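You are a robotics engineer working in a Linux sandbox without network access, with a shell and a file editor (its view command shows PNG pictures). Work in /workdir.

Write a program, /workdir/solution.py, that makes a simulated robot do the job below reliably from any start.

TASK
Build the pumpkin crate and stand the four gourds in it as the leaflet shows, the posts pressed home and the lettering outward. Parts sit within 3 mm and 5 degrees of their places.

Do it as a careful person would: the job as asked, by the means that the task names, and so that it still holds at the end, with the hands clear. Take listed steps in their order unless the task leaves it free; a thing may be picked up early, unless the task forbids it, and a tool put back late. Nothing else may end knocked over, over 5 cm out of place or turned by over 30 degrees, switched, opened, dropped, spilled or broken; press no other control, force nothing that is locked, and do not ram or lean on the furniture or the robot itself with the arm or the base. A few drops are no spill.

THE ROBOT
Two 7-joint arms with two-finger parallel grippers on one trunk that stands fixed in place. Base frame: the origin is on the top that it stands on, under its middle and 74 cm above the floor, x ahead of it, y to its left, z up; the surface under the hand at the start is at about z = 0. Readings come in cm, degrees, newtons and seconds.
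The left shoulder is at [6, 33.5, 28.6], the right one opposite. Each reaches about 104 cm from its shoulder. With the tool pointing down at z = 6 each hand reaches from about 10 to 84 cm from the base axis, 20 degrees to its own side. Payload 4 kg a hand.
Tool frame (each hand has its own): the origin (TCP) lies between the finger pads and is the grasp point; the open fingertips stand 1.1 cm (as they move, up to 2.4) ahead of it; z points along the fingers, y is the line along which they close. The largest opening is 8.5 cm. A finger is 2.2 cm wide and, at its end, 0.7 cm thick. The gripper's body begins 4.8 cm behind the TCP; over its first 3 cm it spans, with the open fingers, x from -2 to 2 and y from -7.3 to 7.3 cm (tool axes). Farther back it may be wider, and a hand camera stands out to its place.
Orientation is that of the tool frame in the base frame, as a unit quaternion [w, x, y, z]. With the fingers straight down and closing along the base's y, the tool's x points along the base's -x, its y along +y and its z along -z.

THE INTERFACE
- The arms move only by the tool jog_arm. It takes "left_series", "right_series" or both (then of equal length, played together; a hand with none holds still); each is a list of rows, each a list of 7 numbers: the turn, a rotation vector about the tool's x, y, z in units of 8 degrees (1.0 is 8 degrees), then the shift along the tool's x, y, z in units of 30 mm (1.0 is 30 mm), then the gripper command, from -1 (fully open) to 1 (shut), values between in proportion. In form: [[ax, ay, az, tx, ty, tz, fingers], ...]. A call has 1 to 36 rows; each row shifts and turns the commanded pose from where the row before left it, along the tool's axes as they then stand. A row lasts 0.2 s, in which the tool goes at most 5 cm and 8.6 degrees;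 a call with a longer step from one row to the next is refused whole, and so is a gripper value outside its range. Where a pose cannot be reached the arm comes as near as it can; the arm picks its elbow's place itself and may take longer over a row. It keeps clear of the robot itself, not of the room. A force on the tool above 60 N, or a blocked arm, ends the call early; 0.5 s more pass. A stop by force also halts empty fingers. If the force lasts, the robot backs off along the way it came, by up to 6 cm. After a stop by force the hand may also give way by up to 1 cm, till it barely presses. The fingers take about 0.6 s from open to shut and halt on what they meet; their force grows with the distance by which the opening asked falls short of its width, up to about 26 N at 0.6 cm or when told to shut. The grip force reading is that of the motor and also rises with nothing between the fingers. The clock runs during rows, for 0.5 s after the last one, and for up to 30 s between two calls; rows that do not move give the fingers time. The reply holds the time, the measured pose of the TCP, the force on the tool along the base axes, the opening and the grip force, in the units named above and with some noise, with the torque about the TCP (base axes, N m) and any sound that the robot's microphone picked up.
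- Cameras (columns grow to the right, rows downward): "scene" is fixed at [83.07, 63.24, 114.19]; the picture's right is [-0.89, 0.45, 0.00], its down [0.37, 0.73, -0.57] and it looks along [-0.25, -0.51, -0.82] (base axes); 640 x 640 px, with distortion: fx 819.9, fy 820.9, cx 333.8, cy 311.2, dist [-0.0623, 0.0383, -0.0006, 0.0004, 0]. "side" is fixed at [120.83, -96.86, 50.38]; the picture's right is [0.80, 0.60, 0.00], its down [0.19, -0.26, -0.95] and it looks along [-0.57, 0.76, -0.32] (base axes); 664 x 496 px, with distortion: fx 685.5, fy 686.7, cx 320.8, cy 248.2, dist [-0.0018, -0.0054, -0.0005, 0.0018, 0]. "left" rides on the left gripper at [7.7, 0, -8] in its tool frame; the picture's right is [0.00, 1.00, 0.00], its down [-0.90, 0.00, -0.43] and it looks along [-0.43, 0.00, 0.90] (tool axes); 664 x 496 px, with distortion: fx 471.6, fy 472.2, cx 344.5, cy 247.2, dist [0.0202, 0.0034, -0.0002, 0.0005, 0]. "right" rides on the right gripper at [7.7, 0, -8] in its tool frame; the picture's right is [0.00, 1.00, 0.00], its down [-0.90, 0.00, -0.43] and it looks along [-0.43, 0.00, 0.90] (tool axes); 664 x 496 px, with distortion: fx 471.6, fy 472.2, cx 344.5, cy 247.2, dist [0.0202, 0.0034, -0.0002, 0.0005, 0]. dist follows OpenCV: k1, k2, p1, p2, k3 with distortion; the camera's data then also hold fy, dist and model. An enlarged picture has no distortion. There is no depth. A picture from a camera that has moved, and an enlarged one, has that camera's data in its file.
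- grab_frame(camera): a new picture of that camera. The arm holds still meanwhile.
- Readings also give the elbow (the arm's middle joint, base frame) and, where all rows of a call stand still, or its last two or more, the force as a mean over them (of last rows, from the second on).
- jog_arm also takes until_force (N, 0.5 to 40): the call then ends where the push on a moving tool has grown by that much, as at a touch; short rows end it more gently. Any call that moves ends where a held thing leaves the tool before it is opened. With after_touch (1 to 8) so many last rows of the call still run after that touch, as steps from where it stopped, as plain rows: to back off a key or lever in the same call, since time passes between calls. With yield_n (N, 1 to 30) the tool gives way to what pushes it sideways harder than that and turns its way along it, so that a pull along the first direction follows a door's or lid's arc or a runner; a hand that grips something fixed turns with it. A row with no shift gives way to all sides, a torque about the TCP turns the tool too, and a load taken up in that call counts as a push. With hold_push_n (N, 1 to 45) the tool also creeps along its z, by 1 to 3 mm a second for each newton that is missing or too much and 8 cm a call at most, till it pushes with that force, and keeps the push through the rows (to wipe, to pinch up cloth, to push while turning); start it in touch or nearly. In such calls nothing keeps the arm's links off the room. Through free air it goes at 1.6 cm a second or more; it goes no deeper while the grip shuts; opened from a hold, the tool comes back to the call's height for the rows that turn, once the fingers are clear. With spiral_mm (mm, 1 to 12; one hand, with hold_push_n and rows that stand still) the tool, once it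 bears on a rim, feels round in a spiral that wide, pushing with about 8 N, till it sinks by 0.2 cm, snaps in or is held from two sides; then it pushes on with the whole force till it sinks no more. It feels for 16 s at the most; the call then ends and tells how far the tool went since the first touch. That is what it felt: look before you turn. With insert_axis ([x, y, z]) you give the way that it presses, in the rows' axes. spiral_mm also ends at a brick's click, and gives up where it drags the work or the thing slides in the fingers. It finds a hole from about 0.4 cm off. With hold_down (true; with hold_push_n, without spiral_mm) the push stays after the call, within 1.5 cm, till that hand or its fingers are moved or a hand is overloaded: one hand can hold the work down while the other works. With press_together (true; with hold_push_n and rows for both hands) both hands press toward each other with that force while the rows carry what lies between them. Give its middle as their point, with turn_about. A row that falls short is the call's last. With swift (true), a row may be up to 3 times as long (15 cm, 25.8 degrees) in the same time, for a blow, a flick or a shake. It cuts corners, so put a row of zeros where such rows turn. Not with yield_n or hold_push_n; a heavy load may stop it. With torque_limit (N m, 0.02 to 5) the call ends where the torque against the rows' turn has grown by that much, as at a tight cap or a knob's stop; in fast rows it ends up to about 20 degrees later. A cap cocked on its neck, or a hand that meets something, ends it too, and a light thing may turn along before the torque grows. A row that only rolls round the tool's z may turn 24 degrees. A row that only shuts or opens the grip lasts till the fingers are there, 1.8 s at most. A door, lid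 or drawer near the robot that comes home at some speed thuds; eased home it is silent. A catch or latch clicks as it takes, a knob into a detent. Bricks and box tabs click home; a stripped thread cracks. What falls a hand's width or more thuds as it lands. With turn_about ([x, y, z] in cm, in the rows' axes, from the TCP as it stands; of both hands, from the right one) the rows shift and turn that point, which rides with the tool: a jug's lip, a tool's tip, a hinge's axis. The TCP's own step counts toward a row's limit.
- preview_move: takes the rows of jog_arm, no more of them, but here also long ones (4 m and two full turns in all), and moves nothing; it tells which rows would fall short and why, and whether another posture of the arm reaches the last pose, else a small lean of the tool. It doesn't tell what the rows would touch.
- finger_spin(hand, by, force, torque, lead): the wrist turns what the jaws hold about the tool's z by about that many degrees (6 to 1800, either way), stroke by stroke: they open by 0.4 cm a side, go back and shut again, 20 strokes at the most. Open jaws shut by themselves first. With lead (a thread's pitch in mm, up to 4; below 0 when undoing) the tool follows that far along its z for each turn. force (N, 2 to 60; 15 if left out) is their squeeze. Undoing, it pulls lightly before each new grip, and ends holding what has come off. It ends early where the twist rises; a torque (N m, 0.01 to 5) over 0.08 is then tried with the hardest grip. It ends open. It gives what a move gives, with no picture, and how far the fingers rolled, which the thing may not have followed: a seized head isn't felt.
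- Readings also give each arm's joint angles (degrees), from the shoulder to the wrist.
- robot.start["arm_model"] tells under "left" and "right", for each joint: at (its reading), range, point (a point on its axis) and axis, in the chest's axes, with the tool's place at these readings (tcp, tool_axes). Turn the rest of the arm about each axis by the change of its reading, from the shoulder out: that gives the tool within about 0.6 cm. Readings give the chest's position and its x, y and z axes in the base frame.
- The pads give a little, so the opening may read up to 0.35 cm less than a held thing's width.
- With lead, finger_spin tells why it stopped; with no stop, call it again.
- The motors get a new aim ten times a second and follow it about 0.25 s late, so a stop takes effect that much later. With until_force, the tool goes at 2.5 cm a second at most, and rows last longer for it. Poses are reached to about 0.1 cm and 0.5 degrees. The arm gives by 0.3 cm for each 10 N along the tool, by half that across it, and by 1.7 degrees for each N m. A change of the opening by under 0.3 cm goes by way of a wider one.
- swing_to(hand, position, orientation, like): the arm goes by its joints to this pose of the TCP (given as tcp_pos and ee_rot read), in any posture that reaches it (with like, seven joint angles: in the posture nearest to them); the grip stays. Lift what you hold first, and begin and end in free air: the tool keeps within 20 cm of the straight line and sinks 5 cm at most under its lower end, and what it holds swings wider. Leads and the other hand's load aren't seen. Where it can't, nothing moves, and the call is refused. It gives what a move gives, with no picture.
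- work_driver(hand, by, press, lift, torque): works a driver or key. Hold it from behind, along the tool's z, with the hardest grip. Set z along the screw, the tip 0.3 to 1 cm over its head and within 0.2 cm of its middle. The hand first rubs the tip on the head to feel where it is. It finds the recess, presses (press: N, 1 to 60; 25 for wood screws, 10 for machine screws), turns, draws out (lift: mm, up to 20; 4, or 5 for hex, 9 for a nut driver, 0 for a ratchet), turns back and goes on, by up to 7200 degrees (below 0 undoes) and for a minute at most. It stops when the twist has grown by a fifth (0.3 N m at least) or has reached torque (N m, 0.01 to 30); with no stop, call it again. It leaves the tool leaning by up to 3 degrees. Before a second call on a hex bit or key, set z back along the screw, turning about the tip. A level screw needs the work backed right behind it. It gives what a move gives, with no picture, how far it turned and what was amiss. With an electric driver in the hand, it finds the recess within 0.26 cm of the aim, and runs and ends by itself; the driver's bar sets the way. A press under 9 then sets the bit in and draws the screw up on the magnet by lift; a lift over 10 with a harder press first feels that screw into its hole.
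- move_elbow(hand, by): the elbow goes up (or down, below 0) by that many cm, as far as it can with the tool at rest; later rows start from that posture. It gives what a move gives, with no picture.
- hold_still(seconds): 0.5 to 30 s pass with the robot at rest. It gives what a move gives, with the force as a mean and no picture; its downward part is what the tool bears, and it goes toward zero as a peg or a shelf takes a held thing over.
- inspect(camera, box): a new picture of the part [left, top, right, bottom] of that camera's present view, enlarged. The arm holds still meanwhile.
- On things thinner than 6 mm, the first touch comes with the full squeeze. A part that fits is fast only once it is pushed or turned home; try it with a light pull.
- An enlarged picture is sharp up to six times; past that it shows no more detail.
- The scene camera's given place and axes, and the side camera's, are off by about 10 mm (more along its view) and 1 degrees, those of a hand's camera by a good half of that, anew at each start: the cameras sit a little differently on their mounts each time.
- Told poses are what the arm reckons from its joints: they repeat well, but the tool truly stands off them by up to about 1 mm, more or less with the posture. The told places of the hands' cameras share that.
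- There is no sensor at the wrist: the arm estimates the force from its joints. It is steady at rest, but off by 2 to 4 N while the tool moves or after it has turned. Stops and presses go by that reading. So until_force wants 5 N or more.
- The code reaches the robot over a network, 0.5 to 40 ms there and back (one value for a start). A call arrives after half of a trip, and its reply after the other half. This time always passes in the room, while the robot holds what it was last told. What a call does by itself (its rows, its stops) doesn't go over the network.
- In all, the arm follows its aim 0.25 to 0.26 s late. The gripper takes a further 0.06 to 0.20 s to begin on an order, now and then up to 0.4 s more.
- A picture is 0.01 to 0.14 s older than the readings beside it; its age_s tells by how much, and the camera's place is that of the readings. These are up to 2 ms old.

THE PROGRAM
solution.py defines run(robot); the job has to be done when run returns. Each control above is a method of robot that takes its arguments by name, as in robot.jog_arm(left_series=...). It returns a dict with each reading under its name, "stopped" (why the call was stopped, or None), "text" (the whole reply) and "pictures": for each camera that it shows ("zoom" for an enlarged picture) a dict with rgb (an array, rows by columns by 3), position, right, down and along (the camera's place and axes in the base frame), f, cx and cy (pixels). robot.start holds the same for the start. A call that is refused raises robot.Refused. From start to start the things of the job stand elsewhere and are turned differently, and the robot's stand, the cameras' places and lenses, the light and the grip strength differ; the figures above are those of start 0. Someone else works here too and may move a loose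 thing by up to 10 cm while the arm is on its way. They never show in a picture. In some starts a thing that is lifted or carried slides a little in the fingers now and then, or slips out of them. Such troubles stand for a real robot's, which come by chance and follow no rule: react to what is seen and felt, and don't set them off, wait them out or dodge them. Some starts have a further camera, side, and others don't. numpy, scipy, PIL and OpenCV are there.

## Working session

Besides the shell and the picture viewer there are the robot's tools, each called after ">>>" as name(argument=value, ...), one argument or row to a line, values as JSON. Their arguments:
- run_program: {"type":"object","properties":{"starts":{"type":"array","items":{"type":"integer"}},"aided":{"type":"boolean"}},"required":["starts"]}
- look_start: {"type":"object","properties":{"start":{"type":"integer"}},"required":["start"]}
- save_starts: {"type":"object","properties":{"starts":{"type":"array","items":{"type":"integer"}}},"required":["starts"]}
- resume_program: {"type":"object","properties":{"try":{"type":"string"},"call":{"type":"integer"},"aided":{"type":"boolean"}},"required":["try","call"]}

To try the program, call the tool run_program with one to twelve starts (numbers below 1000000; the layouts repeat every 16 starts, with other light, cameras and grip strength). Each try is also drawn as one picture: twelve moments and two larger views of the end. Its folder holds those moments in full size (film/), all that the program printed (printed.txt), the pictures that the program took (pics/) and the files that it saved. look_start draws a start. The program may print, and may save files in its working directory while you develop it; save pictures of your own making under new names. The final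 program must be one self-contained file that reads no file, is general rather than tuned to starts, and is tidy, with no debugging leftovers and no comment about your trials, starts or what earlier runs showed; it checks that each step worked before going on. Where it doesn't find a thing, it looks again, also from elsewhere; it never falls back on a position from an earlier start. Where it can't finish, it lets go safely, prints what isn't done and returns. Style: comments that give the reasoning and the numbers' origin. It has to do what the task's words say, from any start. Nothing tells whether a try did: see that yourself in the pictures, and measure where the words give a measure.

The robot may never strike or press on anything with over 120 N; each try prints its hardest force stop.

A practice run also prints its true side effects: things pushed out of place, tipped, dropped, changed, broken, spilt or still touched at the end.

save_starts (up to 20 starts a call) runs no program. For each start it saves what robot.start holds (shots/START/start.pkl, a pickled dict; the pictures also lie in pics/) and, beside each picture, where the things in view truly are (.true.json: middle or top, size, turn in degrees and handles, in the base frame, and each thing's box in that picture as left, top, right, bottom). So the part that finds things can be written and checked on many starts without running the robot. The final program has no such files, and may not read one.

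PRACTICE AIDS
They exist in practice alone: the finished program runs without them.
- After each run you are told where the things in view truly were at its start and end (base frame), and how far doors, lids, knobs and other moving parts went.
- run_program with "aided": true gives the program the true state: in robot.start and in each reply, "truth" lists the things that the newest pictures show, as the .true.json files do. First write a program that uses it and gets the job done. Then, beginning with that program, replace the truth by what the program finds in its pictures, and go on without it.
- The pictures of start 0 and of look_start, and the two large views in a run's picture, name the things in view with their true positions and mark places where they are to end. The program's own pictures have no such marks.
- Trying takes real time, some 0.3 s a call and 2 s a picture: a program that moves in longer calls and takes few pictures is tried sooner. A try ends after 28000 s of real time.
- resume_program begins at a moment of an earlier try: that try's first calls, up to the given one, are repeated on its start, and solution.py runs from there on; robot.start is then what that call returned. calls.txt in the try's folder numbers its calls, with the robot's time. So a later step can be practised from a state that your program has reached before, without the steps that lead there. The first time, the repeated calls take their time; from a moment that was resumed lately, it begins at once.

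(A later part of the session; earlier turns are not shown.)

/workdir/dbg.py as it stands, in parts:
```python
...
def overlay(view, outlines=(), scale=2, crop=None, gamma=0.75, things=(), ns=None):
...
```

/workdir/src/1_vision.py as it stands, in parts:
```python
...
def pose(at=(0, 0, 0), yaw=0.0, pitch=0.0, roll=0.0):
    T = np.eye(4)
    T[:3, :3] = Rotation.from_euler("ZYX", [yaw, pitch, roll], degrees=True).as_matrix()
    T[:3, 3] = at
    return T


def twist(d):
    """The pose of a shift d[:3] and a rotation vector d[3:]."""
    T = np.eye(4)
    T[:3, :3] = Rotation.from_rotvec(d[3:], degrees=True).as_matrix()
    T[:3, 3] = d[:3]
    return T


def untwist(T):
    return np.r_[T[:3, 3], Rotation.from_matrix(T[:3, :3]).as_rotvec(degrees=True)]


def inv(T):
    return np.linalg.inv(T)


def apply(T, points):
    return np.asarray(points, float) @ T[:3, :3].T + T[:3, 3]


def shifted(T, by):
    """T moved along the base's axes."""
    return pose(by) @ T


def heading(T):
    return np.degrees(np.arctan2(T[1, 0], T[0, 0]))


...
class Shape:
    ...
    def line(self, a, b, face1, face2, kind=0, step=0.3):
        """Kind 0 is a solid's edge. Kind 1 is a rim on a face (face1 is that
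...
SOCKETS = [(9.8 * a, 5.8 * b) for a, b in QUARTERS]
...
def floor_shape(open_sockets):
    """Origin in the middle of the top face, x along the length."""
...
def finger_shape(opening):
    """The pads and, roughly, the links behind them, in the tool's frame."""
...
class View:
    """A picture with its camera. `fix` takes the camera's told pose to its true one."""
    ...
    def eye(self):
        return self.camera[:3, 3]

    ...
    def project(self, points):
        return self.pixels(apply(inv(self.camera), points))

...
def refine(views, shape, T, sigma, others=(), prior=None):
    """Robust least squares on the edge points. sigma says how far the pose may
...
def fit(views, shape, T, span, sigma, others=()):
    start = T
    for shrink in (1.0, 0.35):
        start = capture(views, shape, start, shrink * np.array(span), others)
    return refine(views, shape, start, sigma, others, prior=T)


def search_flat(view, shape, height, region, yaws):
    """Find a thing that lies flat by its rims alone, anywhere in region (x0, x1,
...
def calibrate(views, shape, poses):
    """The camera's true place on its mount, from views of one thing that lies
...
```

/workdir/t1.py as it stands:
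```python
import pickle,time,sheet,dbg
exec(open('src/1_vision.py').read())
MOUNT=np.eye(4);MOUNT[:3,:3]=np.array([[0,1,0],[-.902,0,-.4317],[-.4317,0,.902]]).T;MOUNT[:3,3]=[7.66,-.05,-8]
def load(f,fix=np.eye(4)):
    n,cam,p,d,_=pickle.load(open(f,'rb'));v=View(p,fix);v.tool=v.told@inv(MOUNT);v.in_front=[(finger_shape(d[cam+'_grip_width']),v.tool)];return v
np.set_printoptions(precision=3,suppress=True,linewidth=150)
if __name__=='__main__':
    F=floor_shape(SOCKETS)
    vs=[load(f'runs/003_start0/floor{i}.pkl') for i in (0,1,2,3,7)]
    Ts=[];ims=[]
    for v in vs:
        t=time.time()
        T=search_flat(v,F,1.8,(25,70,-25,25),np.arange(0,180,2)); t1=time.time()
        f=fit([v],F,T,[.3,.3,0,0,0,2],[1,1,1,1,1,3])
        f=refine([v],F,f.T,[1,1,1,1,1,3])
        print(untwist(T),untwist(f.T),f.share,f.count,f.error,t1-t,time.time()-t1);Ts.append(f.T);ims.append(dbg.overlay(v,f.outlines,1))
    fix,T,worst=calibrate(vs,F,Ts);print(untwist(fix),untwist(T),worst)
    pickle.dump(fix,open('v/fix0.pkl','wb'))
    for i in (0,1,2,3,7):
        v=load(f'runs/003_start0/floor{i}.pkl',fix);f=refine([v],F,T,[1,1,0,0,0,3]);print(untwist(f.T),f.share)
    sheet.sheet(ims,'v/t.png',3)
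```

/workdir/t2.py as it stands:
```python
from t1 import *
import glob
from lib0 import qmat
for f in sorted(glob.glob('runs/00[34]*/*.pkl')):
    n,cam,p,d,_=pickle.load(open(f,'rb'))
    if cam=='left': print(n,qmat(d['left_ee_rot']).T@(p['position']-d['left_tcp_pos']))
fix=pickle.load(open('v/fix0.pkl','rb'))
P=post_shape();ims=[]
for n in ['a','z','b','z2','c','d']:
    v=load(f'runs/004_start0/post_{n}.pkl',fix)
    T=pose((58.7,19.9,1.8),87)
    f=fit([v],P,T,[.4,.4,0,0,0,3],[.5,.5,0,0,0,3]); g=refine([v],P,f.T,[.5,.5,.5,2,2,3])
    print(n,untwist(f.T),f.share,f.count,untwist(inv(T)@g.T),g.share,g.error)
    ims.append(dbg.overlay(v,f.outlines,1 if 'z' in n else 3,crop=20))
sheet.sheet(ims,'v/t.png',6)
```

View /workdir/v/t.png

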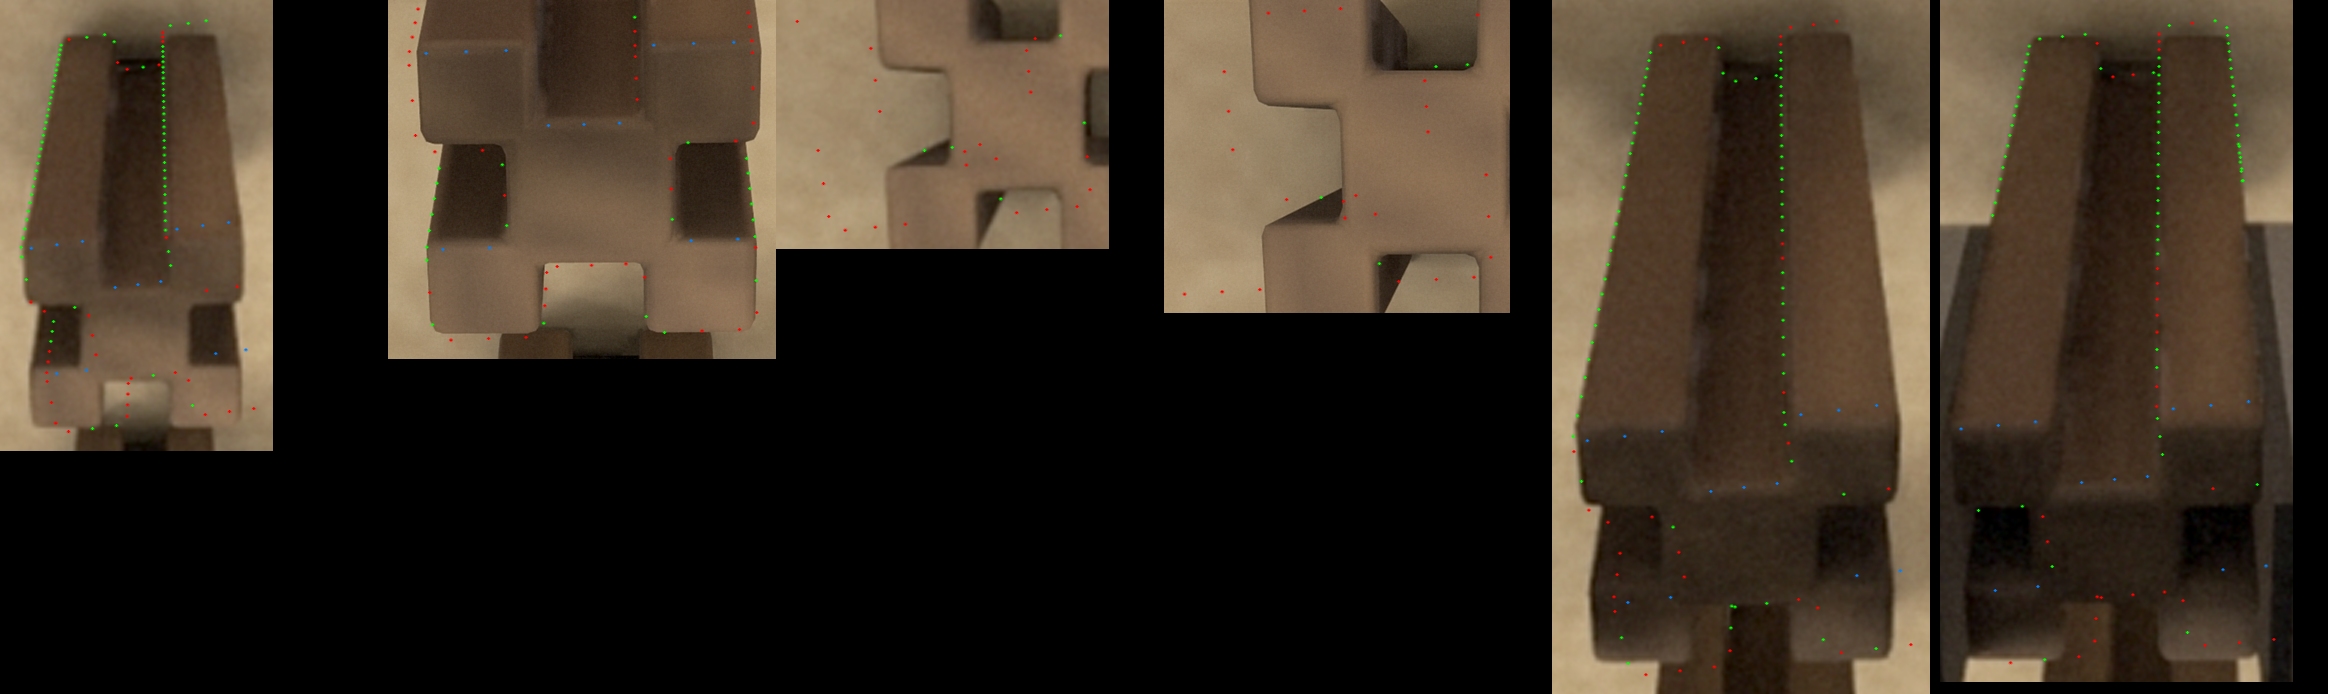

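```bash
cd /workdir; df -h . | tail -1
cat > src/2_arm.py <<'EOF'


# ---------------------------------------------------------------- arms

# The hand camera in the tool's frame, as given; calibration finds the rest.
MOUNT = pose((7.69, 0, -8.055), pitch=-25.5) @ pose(yaw=90)


def hand_pose(at, yaw=0.0, lean=0.0):
    """Fingers down, the camera toward heading yaw; lean tips the fingers that way."""
    return pose(at, yaw) @ pose(pitch=-lean) @ pose(roll=180)


class Arm:
    def __init__(self, robot, side):
        self.robot, self.side = robot, side
        self.sign = 1 if side == "left" else -1
        self.fingers = -1.0
        self.fix = np.eye(4)
        self.read(robot.start)
        self.aim = self.T  # rows add up from the commanded pose, not the measured one

    def read(self, reply):
        w, x, y, z = reply[self.side + "_ee_rot"]
        self.T = pose(reply[self.side + "_tcp_pos"])
        self.T[:3, :3] = Rotation.from_quat([x, y, z, w]).as_matrix()
        self.force = np.array(reply[self.side + "_contact_force"], float)
        self.moment = np.array(reply[self.side + "_moment"], float)
        self.opening = reply[self.side + "_grip_width"]
        self.joints = reply[self.side + "_joint angles"]
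        self.stopped, self.text = reply.get("stopped"), reply.get("text", "")

    def rows_to(self, start, goal, step, turn=8.0):
        """Rows along a straight line. The heading goes the way that keeps the
        camera off the robot's side, which is also the wrist's free way."""
        yaw0, yaw1 = heading(start), heading(goal)
        tilt0, tilt1 = pose(yaw=-yaw0) @ start, pose(yaw=-yaw1) @ goal
        tilt = untwist(inv(tilt0) @ tilt1)[3:]
        way = goal[:3, 3] - start[:3, 3]
        angle = abs(yaw1 - yaw0) + np.linalg.norm(tilt)
        count = int(max(1, np.ceil(np.linalg.norm(way) / step - 1e-3), np.ceil(angle / turn)))
        rows, last = [], start
        for t in np.arange(1, count + 1) / count:
            T = pose(yaw=yaw0 + t * (yaw1 - yaw0)) @ tilt0 @ twist(np.r_[0, 0, 0, t * tilt])
            T[:3, 3] = start[:3, 3] + t * way
            d = untwist(inv(last) @ T)
            rows.append([*(d[3:] / 8).tolist(), *(d[:3] / 3).tolist(), self.fingers])
            last = T
        return rows

    def still(self, count):
        return [[0.0] * 6 + [self.fingers]] * count

    def play(self, rows, goal, **options):
        for first in range(0, len(rows), 36):
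            self.read(self.robot.jog_arm(**{self.side + "_series": rows[first:first + 36]}, **options))
            if self.stopped:
                break
        self.aim = self.T if self.stopped or goal is None else goal
        return not self.stopped

    def move(self, *goals, step=4.0, settle=3, **options):
        rows, last = [], self.aim
        for goal in goals:
            rows += self.rows_to(last, goal, step)
            last = goal
        return self.play(rows + self.still(settle), last, **options)

    def grip(self, opening):
        self.fingers = float(np.clip(1 - opening / 4.25, -1, 1))
        self.play(self.still(1), self.aim)

    def swing(self, goal, like):
        x, y, z, w = Rotation.from_matrix(goal[:3, :3]).as_quat().tolist()
        self.read(self.robot.swing_to(hand=self.side, position=goal[:3, 3].tolist(),
                                      orientation=[w, x, y, z], like=list(like)))
        self.aim = self.T

    def look(self):
        picture = self.robot.grab_frame(camera=self.side)["pictures"][self.side]
        view = View(picture, self.fix)
        view.tool = view.told @ inv(MOUNT)
        view.in_front = [(finger_shape(self.opening), view.tool)]
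        return view
EOF
cat > dev.py <<'EOF'


# ---- dev only
import pickle as _pk, time as _tm
class _Rec:
    def __init__(s, robot):
        s._r = robot; s.start = robot.start; s.Refused = robot.Refused; s.n = 0
        s.f = open('calls.pkl', 'wb'); s._save('start', {}, robot.start)
    def _save(s, name, kw, r):
        if isinstance(r, dict):
            r = dict(r)
            if r.get('pictures'):
                r['pictures'] = {c: {k: v for k, v in p.items() if k != 'rgb'} for c, p in r['pictures'].items()}
        _pk.dump((s.n, name, kw, r), s.f); s.f.flush(); s.n += 1
    def __getattr__(s, name):
        def call(**kw):
            try:
                r = getattr(s._r, name)(**kw)
            except s.Refused as e:
                s._save(name, kw, 'REFUSED ' + str(e)); raise
            s._save(name, kw, r); s.last = r
            return r
        return call
np.set_printoptions(precision=2, suppress=True, linewidth=170)
_run = run
def run(robot):
    t = _tm.time()
    try: _run(_Rec(robot))
    finally: print('real time', round(_tm.time() - t))
EOF
cat > e3.py <<'EOF'
def run(robot):
    arms={s:Arm(robot,s) for s in ('left','right')}
    def show(a,tag):
        d=untwist(a.T@inv(a.aim)); print(tag,a.side,a.T[:3,3]-a.aim[:3,3],d[3:],a.force,a.joints,a.stopped)
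    for a in arms.values():
        a.swing(hand_pose((42,a.sign*34,33),0,10),(0,15,0,90,0,70,-10)); show(a,'swing')
    F=floor_shape(SOCKETS)
    for a in arms.values():
        a.move(hand_pose((48,a.sign*14,35),0,25)); show(a,'over'); v=a.look()
        if a.side=='left': print({k:v for k,v in robot.last.items() if k!='pictures'})
        T=search_flat(v,F,1.8,(33,60,-20,20),np.arange(0,180,2)); c=T[:2,3]; print(untwist(T))
        for yaw,z,out,side in [(-80,20,4,0),(0,14,1,0),(0,22,4,-6),(0,22,4,6),(80,20,4,0)]:
            a.move(hand_pose(apply(pose((*c,z),yaw),(out,side,0)),yaw)); show(a,'cal'); a.look()
        if a.side=='right':
            rng=np.random.default_rng(0)
            for k in range(10):
                G=hand_pose((c[0]+rng.normal()*.1,c[1]+rng.normal()*.1,14),80+rng.normal()*.3)
                a.move(shifted(G,(0,0,1.5))); show(a,'  up')
                a.move(G,step=[.3,.75][k%2]); show(a,'down')
        a.move(hand_pose((50,a.sign*29,35),0,25)); show(a,'board'); a.look()
        a.move(hand_pose((56,a.sign*29,20),0,0)); show(a,'board'); a.look()
        a.move(hand_pose((42,a.sign*36,33),0,10)); show(a,'park')
EOF
cat src/1_vision.py src/2_arm.py e3.py dev.py > solution.py; python3 -c "
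exec(open('solution.py').read()); print(MOUNT, hand_pose((0,0,0),0,25))"
```

```text
/dev/vda        252G  1.6G   80G   2% /
[[ 0.   -0.9  -0.43  7.69]
 [ 1.    0.    0.    0.  ]
 [ 0.   -0.43  0.9  -8.05]
 [ 0.    0.    0.    1.  ]] [[ 0.91 -0.    0.42  0.  ]
 [ 0.   -1.   -0.    0.  ]
 [ 0.42  0.   -0.91  0.  ]
 [ 0.    0.    0.    1.  ]]
```

>>> run_program(
  starts=[0,11,7],
)

```text
start 0: the program ran to its end; ended at 97 s after 56 calls; force stops 0; side effects: none; picture: runs/005_start0/film.png
truly, at the start (base frame, cm): crate floor middle [47.4, -0.5, 0.9], turned 83.0 degrees; plain slat middle [64.3, -31.2, 2.0], turned 80.0 degrees; lettered slat middle [54.5, -29.5, 2.0], turned 80.0 degrees; crate end panel middle [44.6, -27.8, 3.5], turned 80.0 degrees; plain slat middle [59.4, -30.4, 2.0], turned 80.0 degrees; lettered slat middle [49.6, -28.7, 2.0], turned 80.0 degrees; crate end panel middle [39.7, -27.0, 3.5], turned 80.0 degrees; resin gourd middle [50.7, 20.4, 6.0], turned 87.0 degrees; resin gourd middle [51.2, 29.4, 6.0], turned 157.0 degrees; resin gourd middle [42.2, 20.9, 6.0], turned -133.0 degrees; resin gourd middle [42.7, 29.9, 6.0], turned -63.0 degrees; grooved corner post middle [65.2, 19.6, 4.6], turned 87.0 degrees; grooved corner post middle [65.7, 28.6, 4.6], turned 87.0 degrees; grooved corner post middle [58.7, 19.9, 4.6], turned 87.0 degrees; grooved corner post middle [59.2, 28.9, 4.6], turned 87.0 degrees; slotted slat board middle [52.0, -29.1, 0.8], turned 80.0 degrees
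truly, at the end (base frame, cm): crate floor middle [47.4, -0.5, 0.9], turned 83.0 degrees; plain slat middle [64.3, -31.2, 2.0], turned 80.0 degrees; lettered slat middle [54.5, -29.5, 2.0], turned 80.0 degrees; crate end panel middle [44.6, -27.8, 3.5], turned 80.0 degrees; plain slat middle [59.4, -30.4, 2.0], turned 80.0 degrees; lettered slat middle [49.6, -28.7, 2.0], turned 80.0 degrees; crate end panel middle [39.7, -27.0, 3.5], turned 80.0 degrees; resin gourd middle [50.7, 20.4, 6.0], turned 87.0 degrees; resin gourd middle [51.2, 29.4, 6.0], turned 157.0 degrees; resin gourd middle [42.2, 20.9, 6.0], turned -133.0 degrees; resin gourd middle [42.7, 29.9, 6.0], turned -63.0 degrees; grooved corner post middle [65.2, 19.6, 4.6], turned 87.0 degrees; grooved corner post middle [65.7, 28.6, 4.6], turned 87.0 degrees; grooved corner post middle [58.7, 19.9, 4.6], turned 87.0 degrees; grooved corner post middle [59.2, 28.9, 4.6], turned 87.0 degrees; slotted slat board middle [52.0, -29.1, 0.8], turned 80.0 degrees
9] [10.3, 49.0, -52.1, 82.8, 40.3, 67.7, 12.2] None
  up right [ 0.06 -0.03  0.09] [-0.03 -0.32  0.24] [-2.9  0.9  4.3] [10.1, 47.9, -52.6, 81.7, 39.3, 69.5, 13.0] None
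down right [0.04 0.   0.1 ] [-0.03 -0.32  0.24] [-2.6  1.   6.3] [10.4, 48.9, -51.7, 82.9, 40.1, 67.5, 12.4] None
  up right [0.02 0.03 0.07] [-0.03 -0.32 -0.02] [-2.6  2.   5.9] [10.6, 47.9, -52.1, 81.3, 39.0, 69.4, 12.8] None
down right [ 0.06 -0.02  0.11] [-0.03 -0.32 -0.02] [-2.4  2.8  6.3] [10.8, 48.8, -51.3, 82.5, 39.7, 67.6, 12.2] None
  up right [ 0.04 -0.02  0.06] [-0.03 -0.32 -0.24] [-2.5  2.   5. ] [10.0, 48.0, -53.1, 82.0, 39.6, 69.5, 12.1] None
down right [ 0.07 -0.05  0.07] [-0.03 -0.32 -0.24] [-2.   2.8  5.1] [10.2, 49.0, -52.2, 83.1, 40.4, 67.6, 11.5] None
  up right [ 0.   -0.02  0.1 ] [-0.03 -0.32  0.15] [-2.1  1.7  4.2] [10.1, 47.7, -52.8, 82.2, 39.3, 69.3, 12.1] None
down right [0.04 0.   0.07] [-0.03 -0.32  0.15] [-2.7  1.   6.1] [10.4, 48.8, -51.9, 83.3, 40.1, 67.4, 11.5] None
  up right [0.02 0.01 0.07] [-0.03 -0.32 -0.13] [-2.8  0.4  4.8] [10.3, 47.8, -52.4, 81.9, 39.1, 69.3, 12.5] None
down right [0.02 0.03 0.05] [-0.03 -0.32 -0.13] [-2.3  0.2  5.5] [10.5, 48.7, -51.6, 83.0, 39.9, 67.4, 11.8] None
  up right [-0.    0.01  0.1 ] [-0.03 -0.32 -0.1 ] [-2.6  0.8  4.2] [10.6, 47.8, -52.1, 81.6, 38.9, 69.3, 12.7] None
down right [0.06 0.02 0.08] [-0.03 -0.32 -0.19] [-2.9  1.   5.6] [10.9, 48.8, -51.2, 82.6, 39.7, 67.5, 12.1] None
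  up right [0.02 0.03 0.09] [-0.03 -0.32 -0.33] [-1.9  0.8  5.4] [10.0, 48.2, -53.1, 81.5, 39.7, 69.8, 12.4] None
down right [ 0.06 -0.02  0.08] [-0.03 -0.32 -0.33] [-3.   1.6  6.4] [10.2, 49.2, -52.2, 82.7, 40.5, 67.8, 11.8] None
  up right [ 0.06 -0.02  0.08] [-0.03 -0.32 -0.  ] [-3.3  1.5  5.3] [10.2, 48.1, -52.7, 81.5, 39.4, 69.6, 12.5] None
down right [0.06 0.   0.12] [-0.03 -0.32 -0.  ] [-2.4  1.3  6.7] [10.5, 49.0, -51.9, 82.6, 40.2, 67.7, 11.9] None
  up right [ 0.03 -0.05  0.07] [-0.03 -0.32 -0.29] [-2.1  2.2  5.3] [10.2, 47.7, -52.5, 82.0, 39.2, 69.3, 12.5] None
down right [ 0.06 -0.02  0.11] [-0.03 -0.32 -0.29] [-1.9  1.7  5.9] [10.5, 48.7, -51.6, 83.1, 39.9, 67.4, 11.8] None
board right [-0.03 -0.03  0.01] [ 0.04 -0.29  0.36] [-4.   1.4  6.2] [-43.2, 3.2, -52.1, 102.1, 7.6, 51.1, -11.5] None
board right [-0.01 -0.01  0.07] [0.23 0.   0.11] [-3.6  1.4  6.7] [-20.6, 38.2, -43.3, 83.3, 26.9, 69.1, -26.1] None
park right [-0.03 -0.05  0.04] [-0.01 -0.1   0.11] [-3.1  1.6  7.2] [-58.8, 2.3, -54.1, 101.8, 1.0, 66.8, 4.7] None
real time 147

start 11: the program ran to its end; ended at 98 s after 56 calls; force stops 0; side effects: none; picture: runs/005_start11/film.png
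truly, at the start (base frame, cm): crate floor middle [45.2, 10.1, 0.9], turned 106.0 degrees; plain slat middle [64.2, -19.5, 2.0], turned 89.0 degrees; lettered slat middle [54.2, -19.3, 2.0], turned 89.0 degrees; crate end panel middle [44.2, -19.1, 3.5], turned 89.0 degrees; plain slat middle [59.2, -19.4, 2.0], turned 89.0 degrees; lettered slat middle [49.2, -19.2, 2.0], turned 89.0 degrees; crate end panel middle [39.2, -18.9, 3.5], turned 89.0 degrees; resin gourd middle [49.7, 30.4, 6.0], turned 92.0 degrees; resin gourd middle [49.3, 39.4, 6.0], turned 162.0 degrees; resin gourd middle [41.2, 30.1, 6.0], turned -128.0 degrees; resin gourd middle [40.8, 39.1, 6.0], turned -58.0 degrees; grooved corner post middle [64.1, 31.0, 4.6], turned 92.0 degrees; grooved corner post middle [63.8, 40.0, 4.6], turned 92.0 degrees; grooved corner post middle [57.6, 30.8, 4.6], turned 92.0 degrees; grooved corner post middle [57.3, 39.7, 4.6], turned 92.0 degrees; crate post board middle [52.0, 35.0, 0.9], turned 92.0 degrees
truly, at the end (base frame, cm): crate floor middle [45.2, 10.1, 0.9], turned 106.0 degrees; plain slat middle [64.2, -19.5, 2.0], turned 89.0 degrees; lettered slat middle [54.2, -19.3, 2.0], turned 89.0 degrees; crate end panel middle [44.2, -19.1, 3.5], turned 89.0 degrees; plain slat middle [59.2, -19.4, 2.0], turned 89.0 degrees; lettered slat middle [49.2, -19.2, 2.0], turned 89.0 degrees; crate end panel middle [39.2, -18.9, 3.5], turned 89.0 degrees; resin gourd middle [49.7, 30.4, 6.0], turned 92.0 degrees; resin gourd middle [49.3, 39.4, 6.0], turned 162.0 degrees; resin gourd middle [41.2, 30.1, 6.0], turned -128.0 degrees; resin gourd middle [40.8, 39.1, 6.0], turned -58.0 degrees; grooved corner post middle [64.1, 31.0, 4.6], turned 92.0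 degrees; grooved corner post middle [63.8, 40.0, 4.6], turned 92.0 degrees; grooved corner post middle [57.6, 30.8, 4.6], turned 92.0 degrees; grooved corner post middle [57.3, 39.7, 4.6], turned 92.0 degrees; crate post board middle [52.0, 35.0, 0.9], turned 92.0 degrees
0.19] [ 0.18  0.15 -0.01] [0.3 0.8 3.4] [24.8, 53.3, -48.6, 70.3, 38.8, 72.5, 7.7] None
  up right [-0.07 -0.04  0.19] [0.18 0.15 0.07] [-0.5  1.5  2.6] [24.8, 52.2, -48.9, 69.3, 38.0, 74.2, 8.3] None
down right [-0.06 -0.02  0.19] [0.18 0.15 0.07] [-0.6  1.2  3.7] [24.8, 53.1, -48.3, 70.4, 38.6, 72.3, 7.9] None
  up right [-0.09 -0.04  0.24] [ 0.18  0.15 -0.09] [-0.8  2.   1.4] [25.1, 52.3, -48.4, 68.7, 37.7, 74.3, 8.2] None
down right [-0.1   0.01  0.21] [ 0.18  0.15 -0.09] [-0.9  1.5  1.9] [25.2, 53.2, -47.8, 69.9, 38.2, 72.4, 7.7] None
  up right [-0.04 -0.07  0.15] [0.18 0.15 0.17] [-0.9  0.   1.6] [24.6, 52.4, -49.4, 69.5, 38.4, 74.3, 8.0] None
down right [-0.07  0.01  0.18] [0.18 0.15 0.17] [-0.6  0.1  2. ] [24.8, 53.2, -48.7, 70.6, 38.9, 72.5, 7.5] None
  up right [-0.1  -0.04  0.16] [0.26 0.22 0.07] [-1.1  2.6  2.2] [24.9, 52.1, -49.0, 69.7, 38.0, 74.0, 7.5] None
down right [-0.06 -0.04  0.21] [0.26 0.22 0.07] [0.6 2.2 1.9] [24.9, 53.0, -48.3, 70.7, 38.5, 72.3, 7.1] None
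  up right [-0.06 -0.02  0.16] [ 0.26  0.22 -0.21] [-0.3  1.2  2.2] [25.0, 52.2, -48.6, 69.3, 37.8, 74.1, 7.9] None
down right [-0.13 -0.03  0.15] [ 0.26  0.22 -0.21] [-0.5  2.   2.9] [25.0, 53.0, -48.0, 70.6, 38.3, 72.2, 7.4] None
  up right [-0.13 -0.05  0.18] [0.18 0.15 0.13] [-1.   1.5  2.2] [25.2, 52.2, -48.4, 69.0, 37.6, 74.1, 8.6] None
down right [-0.07 -0.04  0.2 ] [0.18 0.15 0.13] [-0.8  1.1  2.4] [24.9, 53.5, -48.8, 70.0, 39.1, 72.7, 7.6] None
  up right [-0.09  0.04  0.19] [ 0.18  0.15 -0.01] [-1.4  0.5  1.3] [24.8, 52.5, -49.2, 69.0, 38.3, 74.5, 8.3] None
down right [-0.09  0.02  0.18] [ 0.18  0.15 -0.01] [-1.3  0.5  1.3] [24.8, 53.3, -48.5, 70.2, 38.8, 72.5, 7.8] None
  up right [-0.12 -0.01  0.21] [ 0.34  0.13 -0.17] [0.  1.7 2.2] [24.9, 52.2, -48.7, 69.1, 37.9, 74.1, 7.9] None
down right [-0.07 -0.01  0.2 ] [ 0.34  0.13 -0.17] [-1.   1.5  3.5] [25.0, 53.1, -48.1, 70.3, 38.4, 72.2, 7.5] None
  up right [-0.08  0.02  0.15] [0.34 0.13 0.03] [0.  1.8 1.9] [24.9, 52.0, -48.6, 69.5, 37.7, 73.9, 8.4] None
down right [-0.11 -0.01  0.18] [0.25 0.06 0.03] [0.7 0.9 1.7] [24.5, 53.3, -49.2, 70.7, 39.3, 72.4, 7.1] None
board right [-0.07 -0.13  0.08] [ 0.14  0.04 -0.09] [-0.6  1.5  1.2] [-38.3, 2.9, -46.8, 101.8, 6.8, 51.7, -11.2] None
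board right [-0.1  -0.01  0.02] [ 0.   -0.   -0.11] [-1.8  1.5  1.6] [-18.9, 37.2, -40.1, 83.6, 24.7, 68.3, -24.7] None
park right [-0.07 -0.13  0.08] [0.22 0.13 0.13] [-0.6  1.6  2.2] [-51.3, 1.9, -46.0, 101.7, 0.3, 67.1, 5.5] None
real time 148

start 7: the program ran to its end; ended at 98 s after 56 calls; force stops 0; side effects: none; picture: runs/005_start7/film.png
truly, at the start (base frame, cm): crate floor middle [47.3, -1.7, 0.9], turned 57.0 degrees; plain slat middle [64.0, -30.9, 2.0], turned 92.0 degrees; lettered slat middle [54.0, -31.3, 2.0], turned 92.0 degrees; crate end panel middle [44.0, -31.6, 3.5], turned 92.0 degrees; plain slat middle [59.0, -31.1, 2.0], turned 92.0 degrees; lettered slat middle [49.0, -31.4, 2.0], turned 92.0 degrees; crate end panel middle [39.0, -31.7, 3.5], turned 92.0 degrees; resin gourd middle [48.7, 20.0, 6.0], turned 84.0 degrees; resin gourd middle [49.7, 29.0, 6.0], turned 154.0 degrees; resin gourd middle [40.3, 21.0, 6.0], turned -136.0 degrees; resin gourd middle [41.2, 29.9, 6.0], turned -66.0 degrees; grooved corner post middle [63.2, 18.6, 4.6], turned 84.0 degrees; grooved corner post middle [64.1, 27.6, 4.6], turned 84.0 degrees; grooved corner post middle [56.7, 19.3, 4.6], turned 84.0 degrees; grooved corner post middle [57.6, 28.2, 4.6], turned 84.0 degrees; crate post board middle [51.7, 24.3, 0.9], turned 84.0 degrees
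truly, at the end (base frame, cm): crate floor middle [47.3, -1.7, 0.9], turned 57.0 degrees; plain slat middle [64.0, -30.9, 2.0], turned 92.0 degrees; lettered slat middle [54.0, -31.3, 2.0], turned 92.0 degrees; crate end panel middle [44.0, -31.6, 3.5], turned 92.0 degrees; plain slat middle [59.0, -31.1, 2.0], turned 92.0 degrees; lettered slat middle [49.0, -31.4, 2.0], turned 92.0 degrees; crate end panel middle [39.0, -31.7, 3.5], turned 92.0 degrees; resin gourd middle [48.7, 20.0, 6.0], turned 84.0 degrees; resin gourd middle [49.7, 29.0, 6.0], turned 154.0 degrees; resin gourd middle [40.3, 21.0, 6.0], turned -136.0 degrees; resin gourd middle [41.2, 29.9, 6.0], turned -66.0 degrees; grooved corner post middle [63.2, 18.6, 4.6], turned 84.0 degrees; grooved corner post middle [64.1, 27.6, 4.6], turned 84.0 degrees; grooved corner post middle [56.7, 19.3, 4.6], turned 84.0 degrees; grooved corner post middle [57.6, 28.2, 4.6], turned 84.0 degrees; slotted slat board middle [51.5, -31.3, 0.8], turned 92.0 degrees
13] [ 0.26  0.22 -0.01] [ 1.6 -0.3  0.4] [7.1, 51.0, -57.5, 83.4, 43.9, 69.8, 10.0] None
  up right [0.01 0.03 0.16] [0.26 0.22 0.07] [ 2.2  0.1 -0.3] [6.9, 49.9, -58.1, 82.4, 42.8, 71.5, 10.9] None
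down right [0.02 0.05 0.16] [0.26 0.22 0.07] [ 1.7 -1.5  2.1] [7.2, 50.9, -57.2, 83.5, 43.6, 69.6, 10.2] None
  up right [-0.05  0.04  0.16] [ 0.26  0.22 -0.18] [ 0.6 -1.2 -0.3] [6.9, 50.2, -58.6, 82.1, 43.3, 71.9, 10.1] None
down right [0.03 0.06 0.19] [ 0.26  0.22 -0.09] [ 2.2 -0.4  1.2] [7.2, 51.2, -57.7, 83.0, 44.1, 70.1, 9.5] None
  up right [-0.07  0.05  0.16] [ 0.26  0.22 -0.31] [ 1.7 -0.1 -0.5] [6.9, 49.8, -58.4, 82.8, 42.9, 71.4, 10.0] None
down right [-0.04  0.04  0.15] [ 0.26  0.22 -0.31] [ 2.1 -0.6  0.3] [7.1, 50.8, -57.4, 83.9, 43.7, 69.5, 9.4] None
  up right [0.01 0.05 0.13] [ 0.26  0.22 -0.02] [ 2.2 -0.7 -0.3] [7.0, 49.7, -58.0, 82.8, 42.6, 71.2, 10.1] None
down right [0.   0.03 0.14] [ 0.26  0.22 -0.02] [ 0.8 -0.3  0. ] [6.9, 51.0, -58.0, 84.0, 44.2, 69.7, 8.9] None
  up right [-0.02  0.05  0.15] [ 0.26  0.22 -0.29] [ 0.7 -1.3 -1.8] [6.8, 50.0, -58.6, 82.6, 43.1, 71.6, 10.0] None
down right [-0.03  0.04  0.16] [ 0.26  0.22 -0.21] [ 1.1 -0.8  0.3] [7.0, 50.9, -57.6, 83.7, 43.9, 69.7, 9.4] None
  up right [0.01 0.04 0.13] [ 0.26  0.22 -0.35] [ 1.5 -0.2 -0.8] [7.2, 50.0, -58.1, 82.1, 42.9, 71.6, 10.3] None
down right [-0.01  0.07  0.13] [ 0.26  0.22 -0.26] [ 1.3 -0.1 -0.3] [7.4, 50.9, -57.2, 83.3, 43.7, 69.7, 9.6] None
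  up right [-0.04 -0.    0.11] [ 0.18  0.15 -0.08] [0.6 0.4 0.3] [6.6, 50.2, -58.7, 82.5, 43.5, 71.7, 10.5] None
down right [-0.08  0.07  0.18] [ 0.18  0.15 -0.08] [ 0.9 -0.1  0.4] [7.0, 51.1, -57.8, 83.6, 44.3, 69.8, 9.7] None
  up right [-0.    0.05  0.14] [ 0.18  0.15 -0.17] [ 1.3 -0.2 -0.3] [7.0, 50.0, -58.2, 82.2, 43.1, 71.6, 10.2] None
down right [-0.04  0.03  0.11] [ 0.18  0.15 -0.17] [ 2.6 -0.3  0.2] [7.2, 50.9, -57.3, 83.5, 43.9, 69.6, 9.5] None
  up right [-0.04  0.01  0.15] [0.18 0.15 0.03] [ 0.6 -0.5  0.2] [6.9, 49.7, -58.0, 82.8, 42.8, 71.2, 10.6] None
down right [-0.05  0.08  0.15] [0.18 0.15 0.03] [1.4 0.5 0.5] [6.9, 51.1, -58.1, 83.8, 44.4, 69.8, 9.4] None
board right [-0.08  0.03  0.09] [ 0.14  0.04 -0.09] [1.9 0.2 0.6] [-53.7, 5.0, -64.6, 101.6, 10.9, 51.9, -14.8] None
board right [-0.13 -0.04  0.05] [ 0.11  0.11 -0.11] [ 1.6 -0.9  0.1] [-22.5, 39.6, -47.6, 83.3, 29.9, 70.3, -28.7] None
park right [-0.11  0.    0.07] [ 0.24  0.02 -0.09] [ 2.1  0.3 -0.1] [-67.1, 3.4, -63.4, 101.6, 2.4, 67.0, 3.2] None
real time 148
```

```bash
cd /workdir; cat > rec.py <<'EOF'
import pickle,glob,cv2,json,numpy as np
def calls(run):
    out=[];f=open(run+'/calls.pkl','rb')
    while True:
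        try: out.append(pickle.load(f))
        except EOFError: break
    k=0
    files=sorted(glob.glob(run+'/pics/*.png'))
    later=[f for f in files if not f.split('/')[-1].startswith('000_')]
    for n,name,kw,r in out:
        if isinstance(r,dict) and r.get('pictures'):
            for c,p in r['pictures'].items():
                if n==0: p['file']=f'{run}/pics/000_{c}.png'
                else: p['file']=later[k];k+=1
    return out
def pic(p):
    p=dict(p);p['rgb']=cv2.imread(p['file'])[:,:,::-1].copy();return p
EOF
cat > t3.py <<'EOF'
import rec
exec(open('src/1_vision.py').read()+open('src/2_arm.py').read())
np.set_printoptions(precision=3,suppress=True,linewidth=170)
def tool(r,s):
    w,x,y,z=r[s+'_ee_rot'];T=pose(r[s+'_tcp_pos']);T[:3,:3]=Rotation.from_quat([x,y,z,w]).as_matrix();return T
F=floor_shape(SOCKETS)
if __name__=='__main__':
  for run in ['005_start0','005_start7','005_start11']:
    C=rec.calls('runs/'+run)
    if run=='005_start0':
        print([ (k,v) for k,v in C[4][3].items() if k!='pictures'])
        for n,name,kw,r in C[30:50]:
            if name=='jog_arm': print(n,r['right_tcp_pos'],r['right_ee_rot'],round(heading(tool(r,'right')),2),r['right_joint angles'])
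    for side in('left','right'):
        vs=[];last=None
        for n,name,kw,r in C:
            if name=='grab_frame':
                if kw['camera']==side:
                    v=View(rec.pic(r['pictures'][side]));v.tcp=tool(last,side);v.in_front=[(finger_shape(8.5),v.told@inv(MOUNT))];vs.append(v)
            else: last=r
        print(run,side,'yaws',[round(heading(v.told@inv(MOUNT)),2) for v in vs])
        T0=search_flat(vs[0],F,1.8,(33,60,-20,20),np.arange(0,180,2))
        for mode in (0,1):
            Ts=[]
            for v in vs[1:6]:
                if mode: v.told[:3,3]=(v.tcp[:3,3]+(v.told@inv(MOUNT))[:3,:3]@MOUNT[:3,3]); v.camera=v.told
                T=search_flat(v,F,1.8,(T0[0,3]-3,T0[0,3]+3,T0[1,3]-3,T0[1,3]+3),heading(T0)+np.arange(-4,5,2))
                f=fit([v],F,T,[.3,.3,0,0,0,2],[1,1,1,1,1,3]);f=refine([v],F,f.T,[1,1,1,1,1,3]);Ts.append(f.T)
            fix,T,worst=calibrate(vs[1:6],F,Ts)
            dev=[]
            for v in vs[1:6]:
                v.camera=v.told@fix;dev.append(untwist(inv(T)@refine([v],F,T,[1,1,0,0,0,3]).T)[[0,1,5]]);v.camera=v.told
            print('  ',mode,untwist(fix),untwist(T)[[0,1,5]],round(worst,2),np.abs(dev).max(0))
            if mode==0: pickle.dump(fix,open(f'v/fix_{run}_{side}.pkl','wb')) if (pickle:=__import__('pickle')) else 0
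EOF
python3 t3.py
```

```text
[('stopped', None), ('text', 'taken'), ('taken', '')]
30 [48.34, 3.12, 20.11] [0.0, 0.767, 0.642, 0.002] 79.86 [15.8, 48.0, -52.5, 70.6, 37.2, 77.9, 14.2]
32 [47.68, -0.79, 15.58] [0.002, 0.764, 0.645, 0.002] 80.34 [10.1, 48.1, -52.9, 81.6, 39.6, 69.6, 12.8]
33 [47.68, -0.86, 14.09] [0.002, 0.764, 0.645, 0.002] 80.34 [10.3, 49.0, -52.1, 82.8, 40.3, 67.7, 12.2]
34 [47.67, -0.88, 15.59] [0.002, 0.764, 0.645, 0.002] 80.34 [10.1, 47.9, -52.6, 81.7, 39.3, 69.5, 13.0]
35 [47.65, -0.85, 14.1] [0.002, 0.764, 0.645, 0.002] 80.34 [10.4, 48.9, -51.7, 82.9, 40.1, 67.5, 12.4]
36 [47.75, -0.68, 15.57] [0.002, 0.767, 0.641, 0.002] 79.77 [10.6, 47.9, -52.1, 81.3, 39.0, 69.4, 12.8]
37 [47.79, -0.73, 14.11] [0.002, 0.767, 0.641, 0.002] 79.77 [10.8, 48.8, -51.3, 82.5, 39.7, 67.6, 12.2]
38 [47.51, -0.88, 15.56] [0.002, 0.767, 0.641, 0.002] 79.77 [10.0, 48.0, -53.1, 82.0, 39.6, 69.5, 12.1]
39 [47.54, -0.91, 14.07] [0.002, 0.767, 0.641, 0.002] 79.77 [10.2, 49.0, -52.2, 83.1, 40.4, 67.6, 11.5]
40 [47.37, -0.84, 15.6] [0.002, 0.767, 0.641, 0.002] 79.77 [10.1, 47.7, -52.8, 82.2, 39.3, 69.3, 12.1]
41 [47.41, -0.82, 14.07] [0.002, 0.767, 0.641, 0.002] 79.77 [10.4, 48.8, -51.9, 83.3, 40.1, 67.4, 11.5]
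42 [47.55, -0.84, 15.57] [0.002, 0.767, 0.641, 0.002] 79.77 [10.3, 47.8, -52.4, 81.9, 39.1, 69.3, 12.5]
43 [47.55, -0.82, 14.05] [0.002, 0.767, 0.641, 0.002] 79.77 [10.5, 48.7, -51.6, 83.0, 39.9, 67.4, 11.8]
44 [47.64, -0.69, 15.6] [0.002, 0.767, 0.642, 0.002] 79.86 [10.6, 47.8, -52.1, 81.6, 38.9, 69.3, 12.7]
45 [47.7, -0.68, 14.08] [0.002, 0.767, 0.641, 0.002] 79.77 [10.9, 48.8, -51.2, 82.6, 39.7, 67.5, 12.1]
46 [47.76, -0.84, 15.59] [0.002, 0.767, 0.641, 0.002] 79.77 [10.0, 48.2, -53.1, 81.5, 39.7, 69.8, 12.4]
47 [47.8, -0.89, 14.08] [0.002, 0.767, 0.641, 0.002] 79.77 [10.2, 49.2, -52.2, 82.7, 40.5, 67.8, 11.8]
48 [47.75, -0.81, 15.58] [0.002, 0.767, 0.641, 0.002] 79.77 [10.2, 48.1, -52.7, 81.5, 39.4, 69.6, 12.5]
49 [47.75, -0.79, 14.12] [0.002, 0.767, 0.641, 0.002] 79.77 [10.5, 49.0, -51.9, 82.6, 40.2, 67.7, 11.9]
005_start0 left yaws [np.float64(0.1), np.float64(-80.01), np.float64(-0.13), np.float64(-0.15), np.float64(-0.14), np.float64(80.08), np.float64(0.38), np.float64(-0.12)]
   0 [0.388 0.491 0.196 0.426 0.745 0.421] [47.523 -0.549 82.866] 0.29 [0.013 0.015 0.013]
   1 [0.419 0.533 0.205 0.512 0.696 0.4  ] [47.461 -0.494 82.869] 0.22 [0.016 0.008 0.005]
005_start0 right yaws [np.float64(-0.29), np.float64(-79.92), np.float64(0.02), np.float64(0.0), np.float64(-0.03), np.float64(79.84), np.float64(0.18), np.float64(0.03)]
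   0 [-0.37  -0.083 -0.255 -0.016  0.153 -0.641] [47.403 -0.498 82.92 ] 0.24 [0.014 0.01  0.017]
   1 [-0.308 -0.072 -0.246  0.011  0.014 -0.597] [47.36  -0.465 82.841] 0.21 [0.01  0.012 0.014]
005_start7 left yaws [np.float64(0.21), np.float64(-80.17), np.float64(0.01), np.float64(0.01), np.float64(-0.0), np.float64(79.68), np.float64(0.01), np.float64(-0.17)]
   0 [ 0.371 -0.49   0.798 -0.434  0.217  0.539] [47.243 -1.618 56.87 ] 0.22 [0.009 0.004 0.024]
   1 [ 0.335 -0.493  0.793 -0.408  0.293  0.479] [47.256 -1.715 56.951] 0.25 [0.01  0.013 0.029]
005_start7 right yaws [np.float64(-0.48), np.float64(-79.98), np.float64(-0.1), np.float64(-0.15), np.float64(-0.13), np.float64(79.7), np.float64(-0.18), np.float64(-0.12)]
   0 [ 0.008 -0.006 -0.986 -0.296  0.341 -0.668] [47.235 -1.666 57.147] 2.29 [0.018 0.018 0.023]
   1 [-0.022 -0.061 -0.957 -0.374  0.396 -0.579] [47.26  -1.707 57.081] 2.18 [0.009 0.005 0.017]
005_start11 left yaws [np.float64(-0.0), np.float64(-79.7), np.float64(0.08), np.float64(0.07), np.float64(0.08), np.float64(79.96), np.float64(0.35), np.float64(0.03)]
   0 [ 0.075 -0.107  0.726 -0.286 -0.195 -0.001] [ 45.282  10.035 106.425] 0.23 [0.004 0.005 0.013]
   1 [ 0.138 -0.156  0.719 -0.396 -0.326  0.079] [ 45.159  10.059 106.314] 0.33 [0.018 0.015 0.026]
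005_start11 right yaws [np.float64(-0.01), np.float64(-80.04), np.float64(-0.09), np.float64(0.01), np.float64(-0.01), np.float64(80.23), np.float64(-0.08), np.float64(-0.07)]
   0 [ 0.141 -0.568  0.113 -0.289 -0.816 -0.128] [ 45.325   9.918 106.196] 0.34 [0.027 0.016 0.038]
   1 [ 0.182 -0.612  0.111 -0.369 -0.891 -0.217] [ 45.265   9.922 106.265] 0.28 [0.014 0.013 0.02 ]
```

```bash
cd /workdir
cat >> dev.py <<'EOF'
import builtins as _b
_log = open('log.txt', 'w')
def print(*a): _b.print(*a, file=_log, flush=True)
EOF
sed -i "s#fix=pickle.load(open('v/fix0.pkl','rb'))#fix=pickle.load(open('v/fix_005_start0_left.pkl','rb'))#; /^for f in sorted/,/if cam=='left'/d" t2.py; python3 t2.py; cp v/t.png v/t2.png
cat > e4.py <<'EOF'
def run(robot):
    L,R=Arm(robot,'left'),Arm(robot,'right')
    for a in (L,R): a.swing(hand_pose((42,a.sign*34,33),0,10),(0,15,0,90,0,70,-10))
    a=R
    out=[]
    for k in range(12):
        G=hand_pose((50,-25,20),80+.1*k)
        a.move(G@pose(yaw=3),settle=0); a.move(G)
        out.append(round(heading(a.T),2))
    print('from below',out);out=[]
    for k in range(12):
        G=hand_pose((50,-25,20),80+.1*k)
        a.move(G@pose(yaw=-3),settle=0); a.move(G)
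        out.append(round(heading(a.T),2))
    print('from above',out);out=[]
    for k in range(14):
        G=hand_pose((50+.02*k,-25,20),80)
        a.move(shifted(G,(0,0,1)),G)
        out.append(a.T[0,3])
    print('x',np.array(out))
    def zoom(a,P,half):
        v=View(dict(robot.start['pictures'][a.side])); v.camera=a.T@MOUNT
        c=v.project(np.array([P]))[0]; h=471*half/np.linalg.norm(P-v.eye)
        box=np.clip([c[0]-h,c[1]-h*.75,c[0]+h,c[1]+h*.75],0,[664,496,664,496])
        robot.inspect(camera=a.side,box=[int(b) for b in box])
    L.move(hand_pose((58,8,14),-0,0))
    L.move(hand_pose((58,0,20),90,-50))
    for (x,y,top,name) in [(64.3,-31.2,3.5,'plain'),(44.6,-27.8,6.5,'panel')]:
        S=pose((x,y,top),80)
        a.grip(2.5)
        a.move(hand_pose(apply(S,(2,0,7)),80)); a.look()
        a.move(hand_pose(apply(S,(2,0,.6)),80),step=1.5); a.look()
        a.grip(0); print(name,a.opening); a.look()
        a.move(shifted(a.aim,(0,0,2)),step=.5); a.move(shifted(a.aim,(0,0,8))); a.look()
        back=a.aim
        a.move(hand_pose((58,-22,13),20)); a.look()
        L.look(); zoom(L,apply(a.T,(-2-(9.2 if name=='plain' else 5.2),0,2 if name=='plain' else 5)),2.5); zoom(L,apply(a.T,(-2+(9.2 if name=='plain' else 5.2),0,2 if name=='plain' else 5)),2.5)
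        a.move(back); a.move(shifted(a.aim,(0,0,-8.5))); a.move(shifted(a.aim,(0,0,-1.6)),step=.3,settle=0,until_force=8); print(a.text)
        a.grip(2.5); a.move(shifted(a.aim,(0,0,12)))
EOF
cat src/1_vision.py src/2_arm.py e4.py dev.py > solution.py
```

```text
a [58.78  19.907  1.8    0.     0.    86.664] 0.95 114 [ 0.022 -0.12  -0.086 -0.157 -0.137 -0.273] 0.975 [0.013 0.022 0.046 0.235 0.126 0.366]
z [58.764 19.914  1.8    0.     0.    86.721] 0.9056603773584906 48 [ 0.04  -0.137 -0.01  -0.617 -0.204 -0.324] 0.9245283018867925 [0.022 0.043 0.016 0.354 0.198 0.099]
b [58.734 19.916  1.8    0.     0.    86.693] 0.967741935483871 30 [ 0.026 -0.063 -0.01  -0.257 -0.09  -0.276] 0.9117647058823529 [0.038 0.029 0.08  0.252 0.338 0.512]
z2 [58.735 19.929  1.8    0.     0.    86.684] 0.90625 29 [ 0.049 -0.066 -0.014 -0.264 -0.167 -0.293] 1.0 [0.01  0.009 0.022 0.077 0.092 0.14 ]
c [58.752 19.895  1.8    0.     0.    86.581] 0.8761061946902655 99 [ 0.01  -0.079 -0.05  -0.137 -0.132 -0.3  ] 0.9557522123893806 [0.01  0.015 0.021 0.186 0.098 0.286]
d [58.754 19.793  1.8    0.     0.    85.053] 0.7887323943661971 56 [-0.068 -0.109 -0.056 -0.09  -0.463 -0.252] 0.8157894736842105 [0.012 0.02  0.038 0.252 0.122 0.414]
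```

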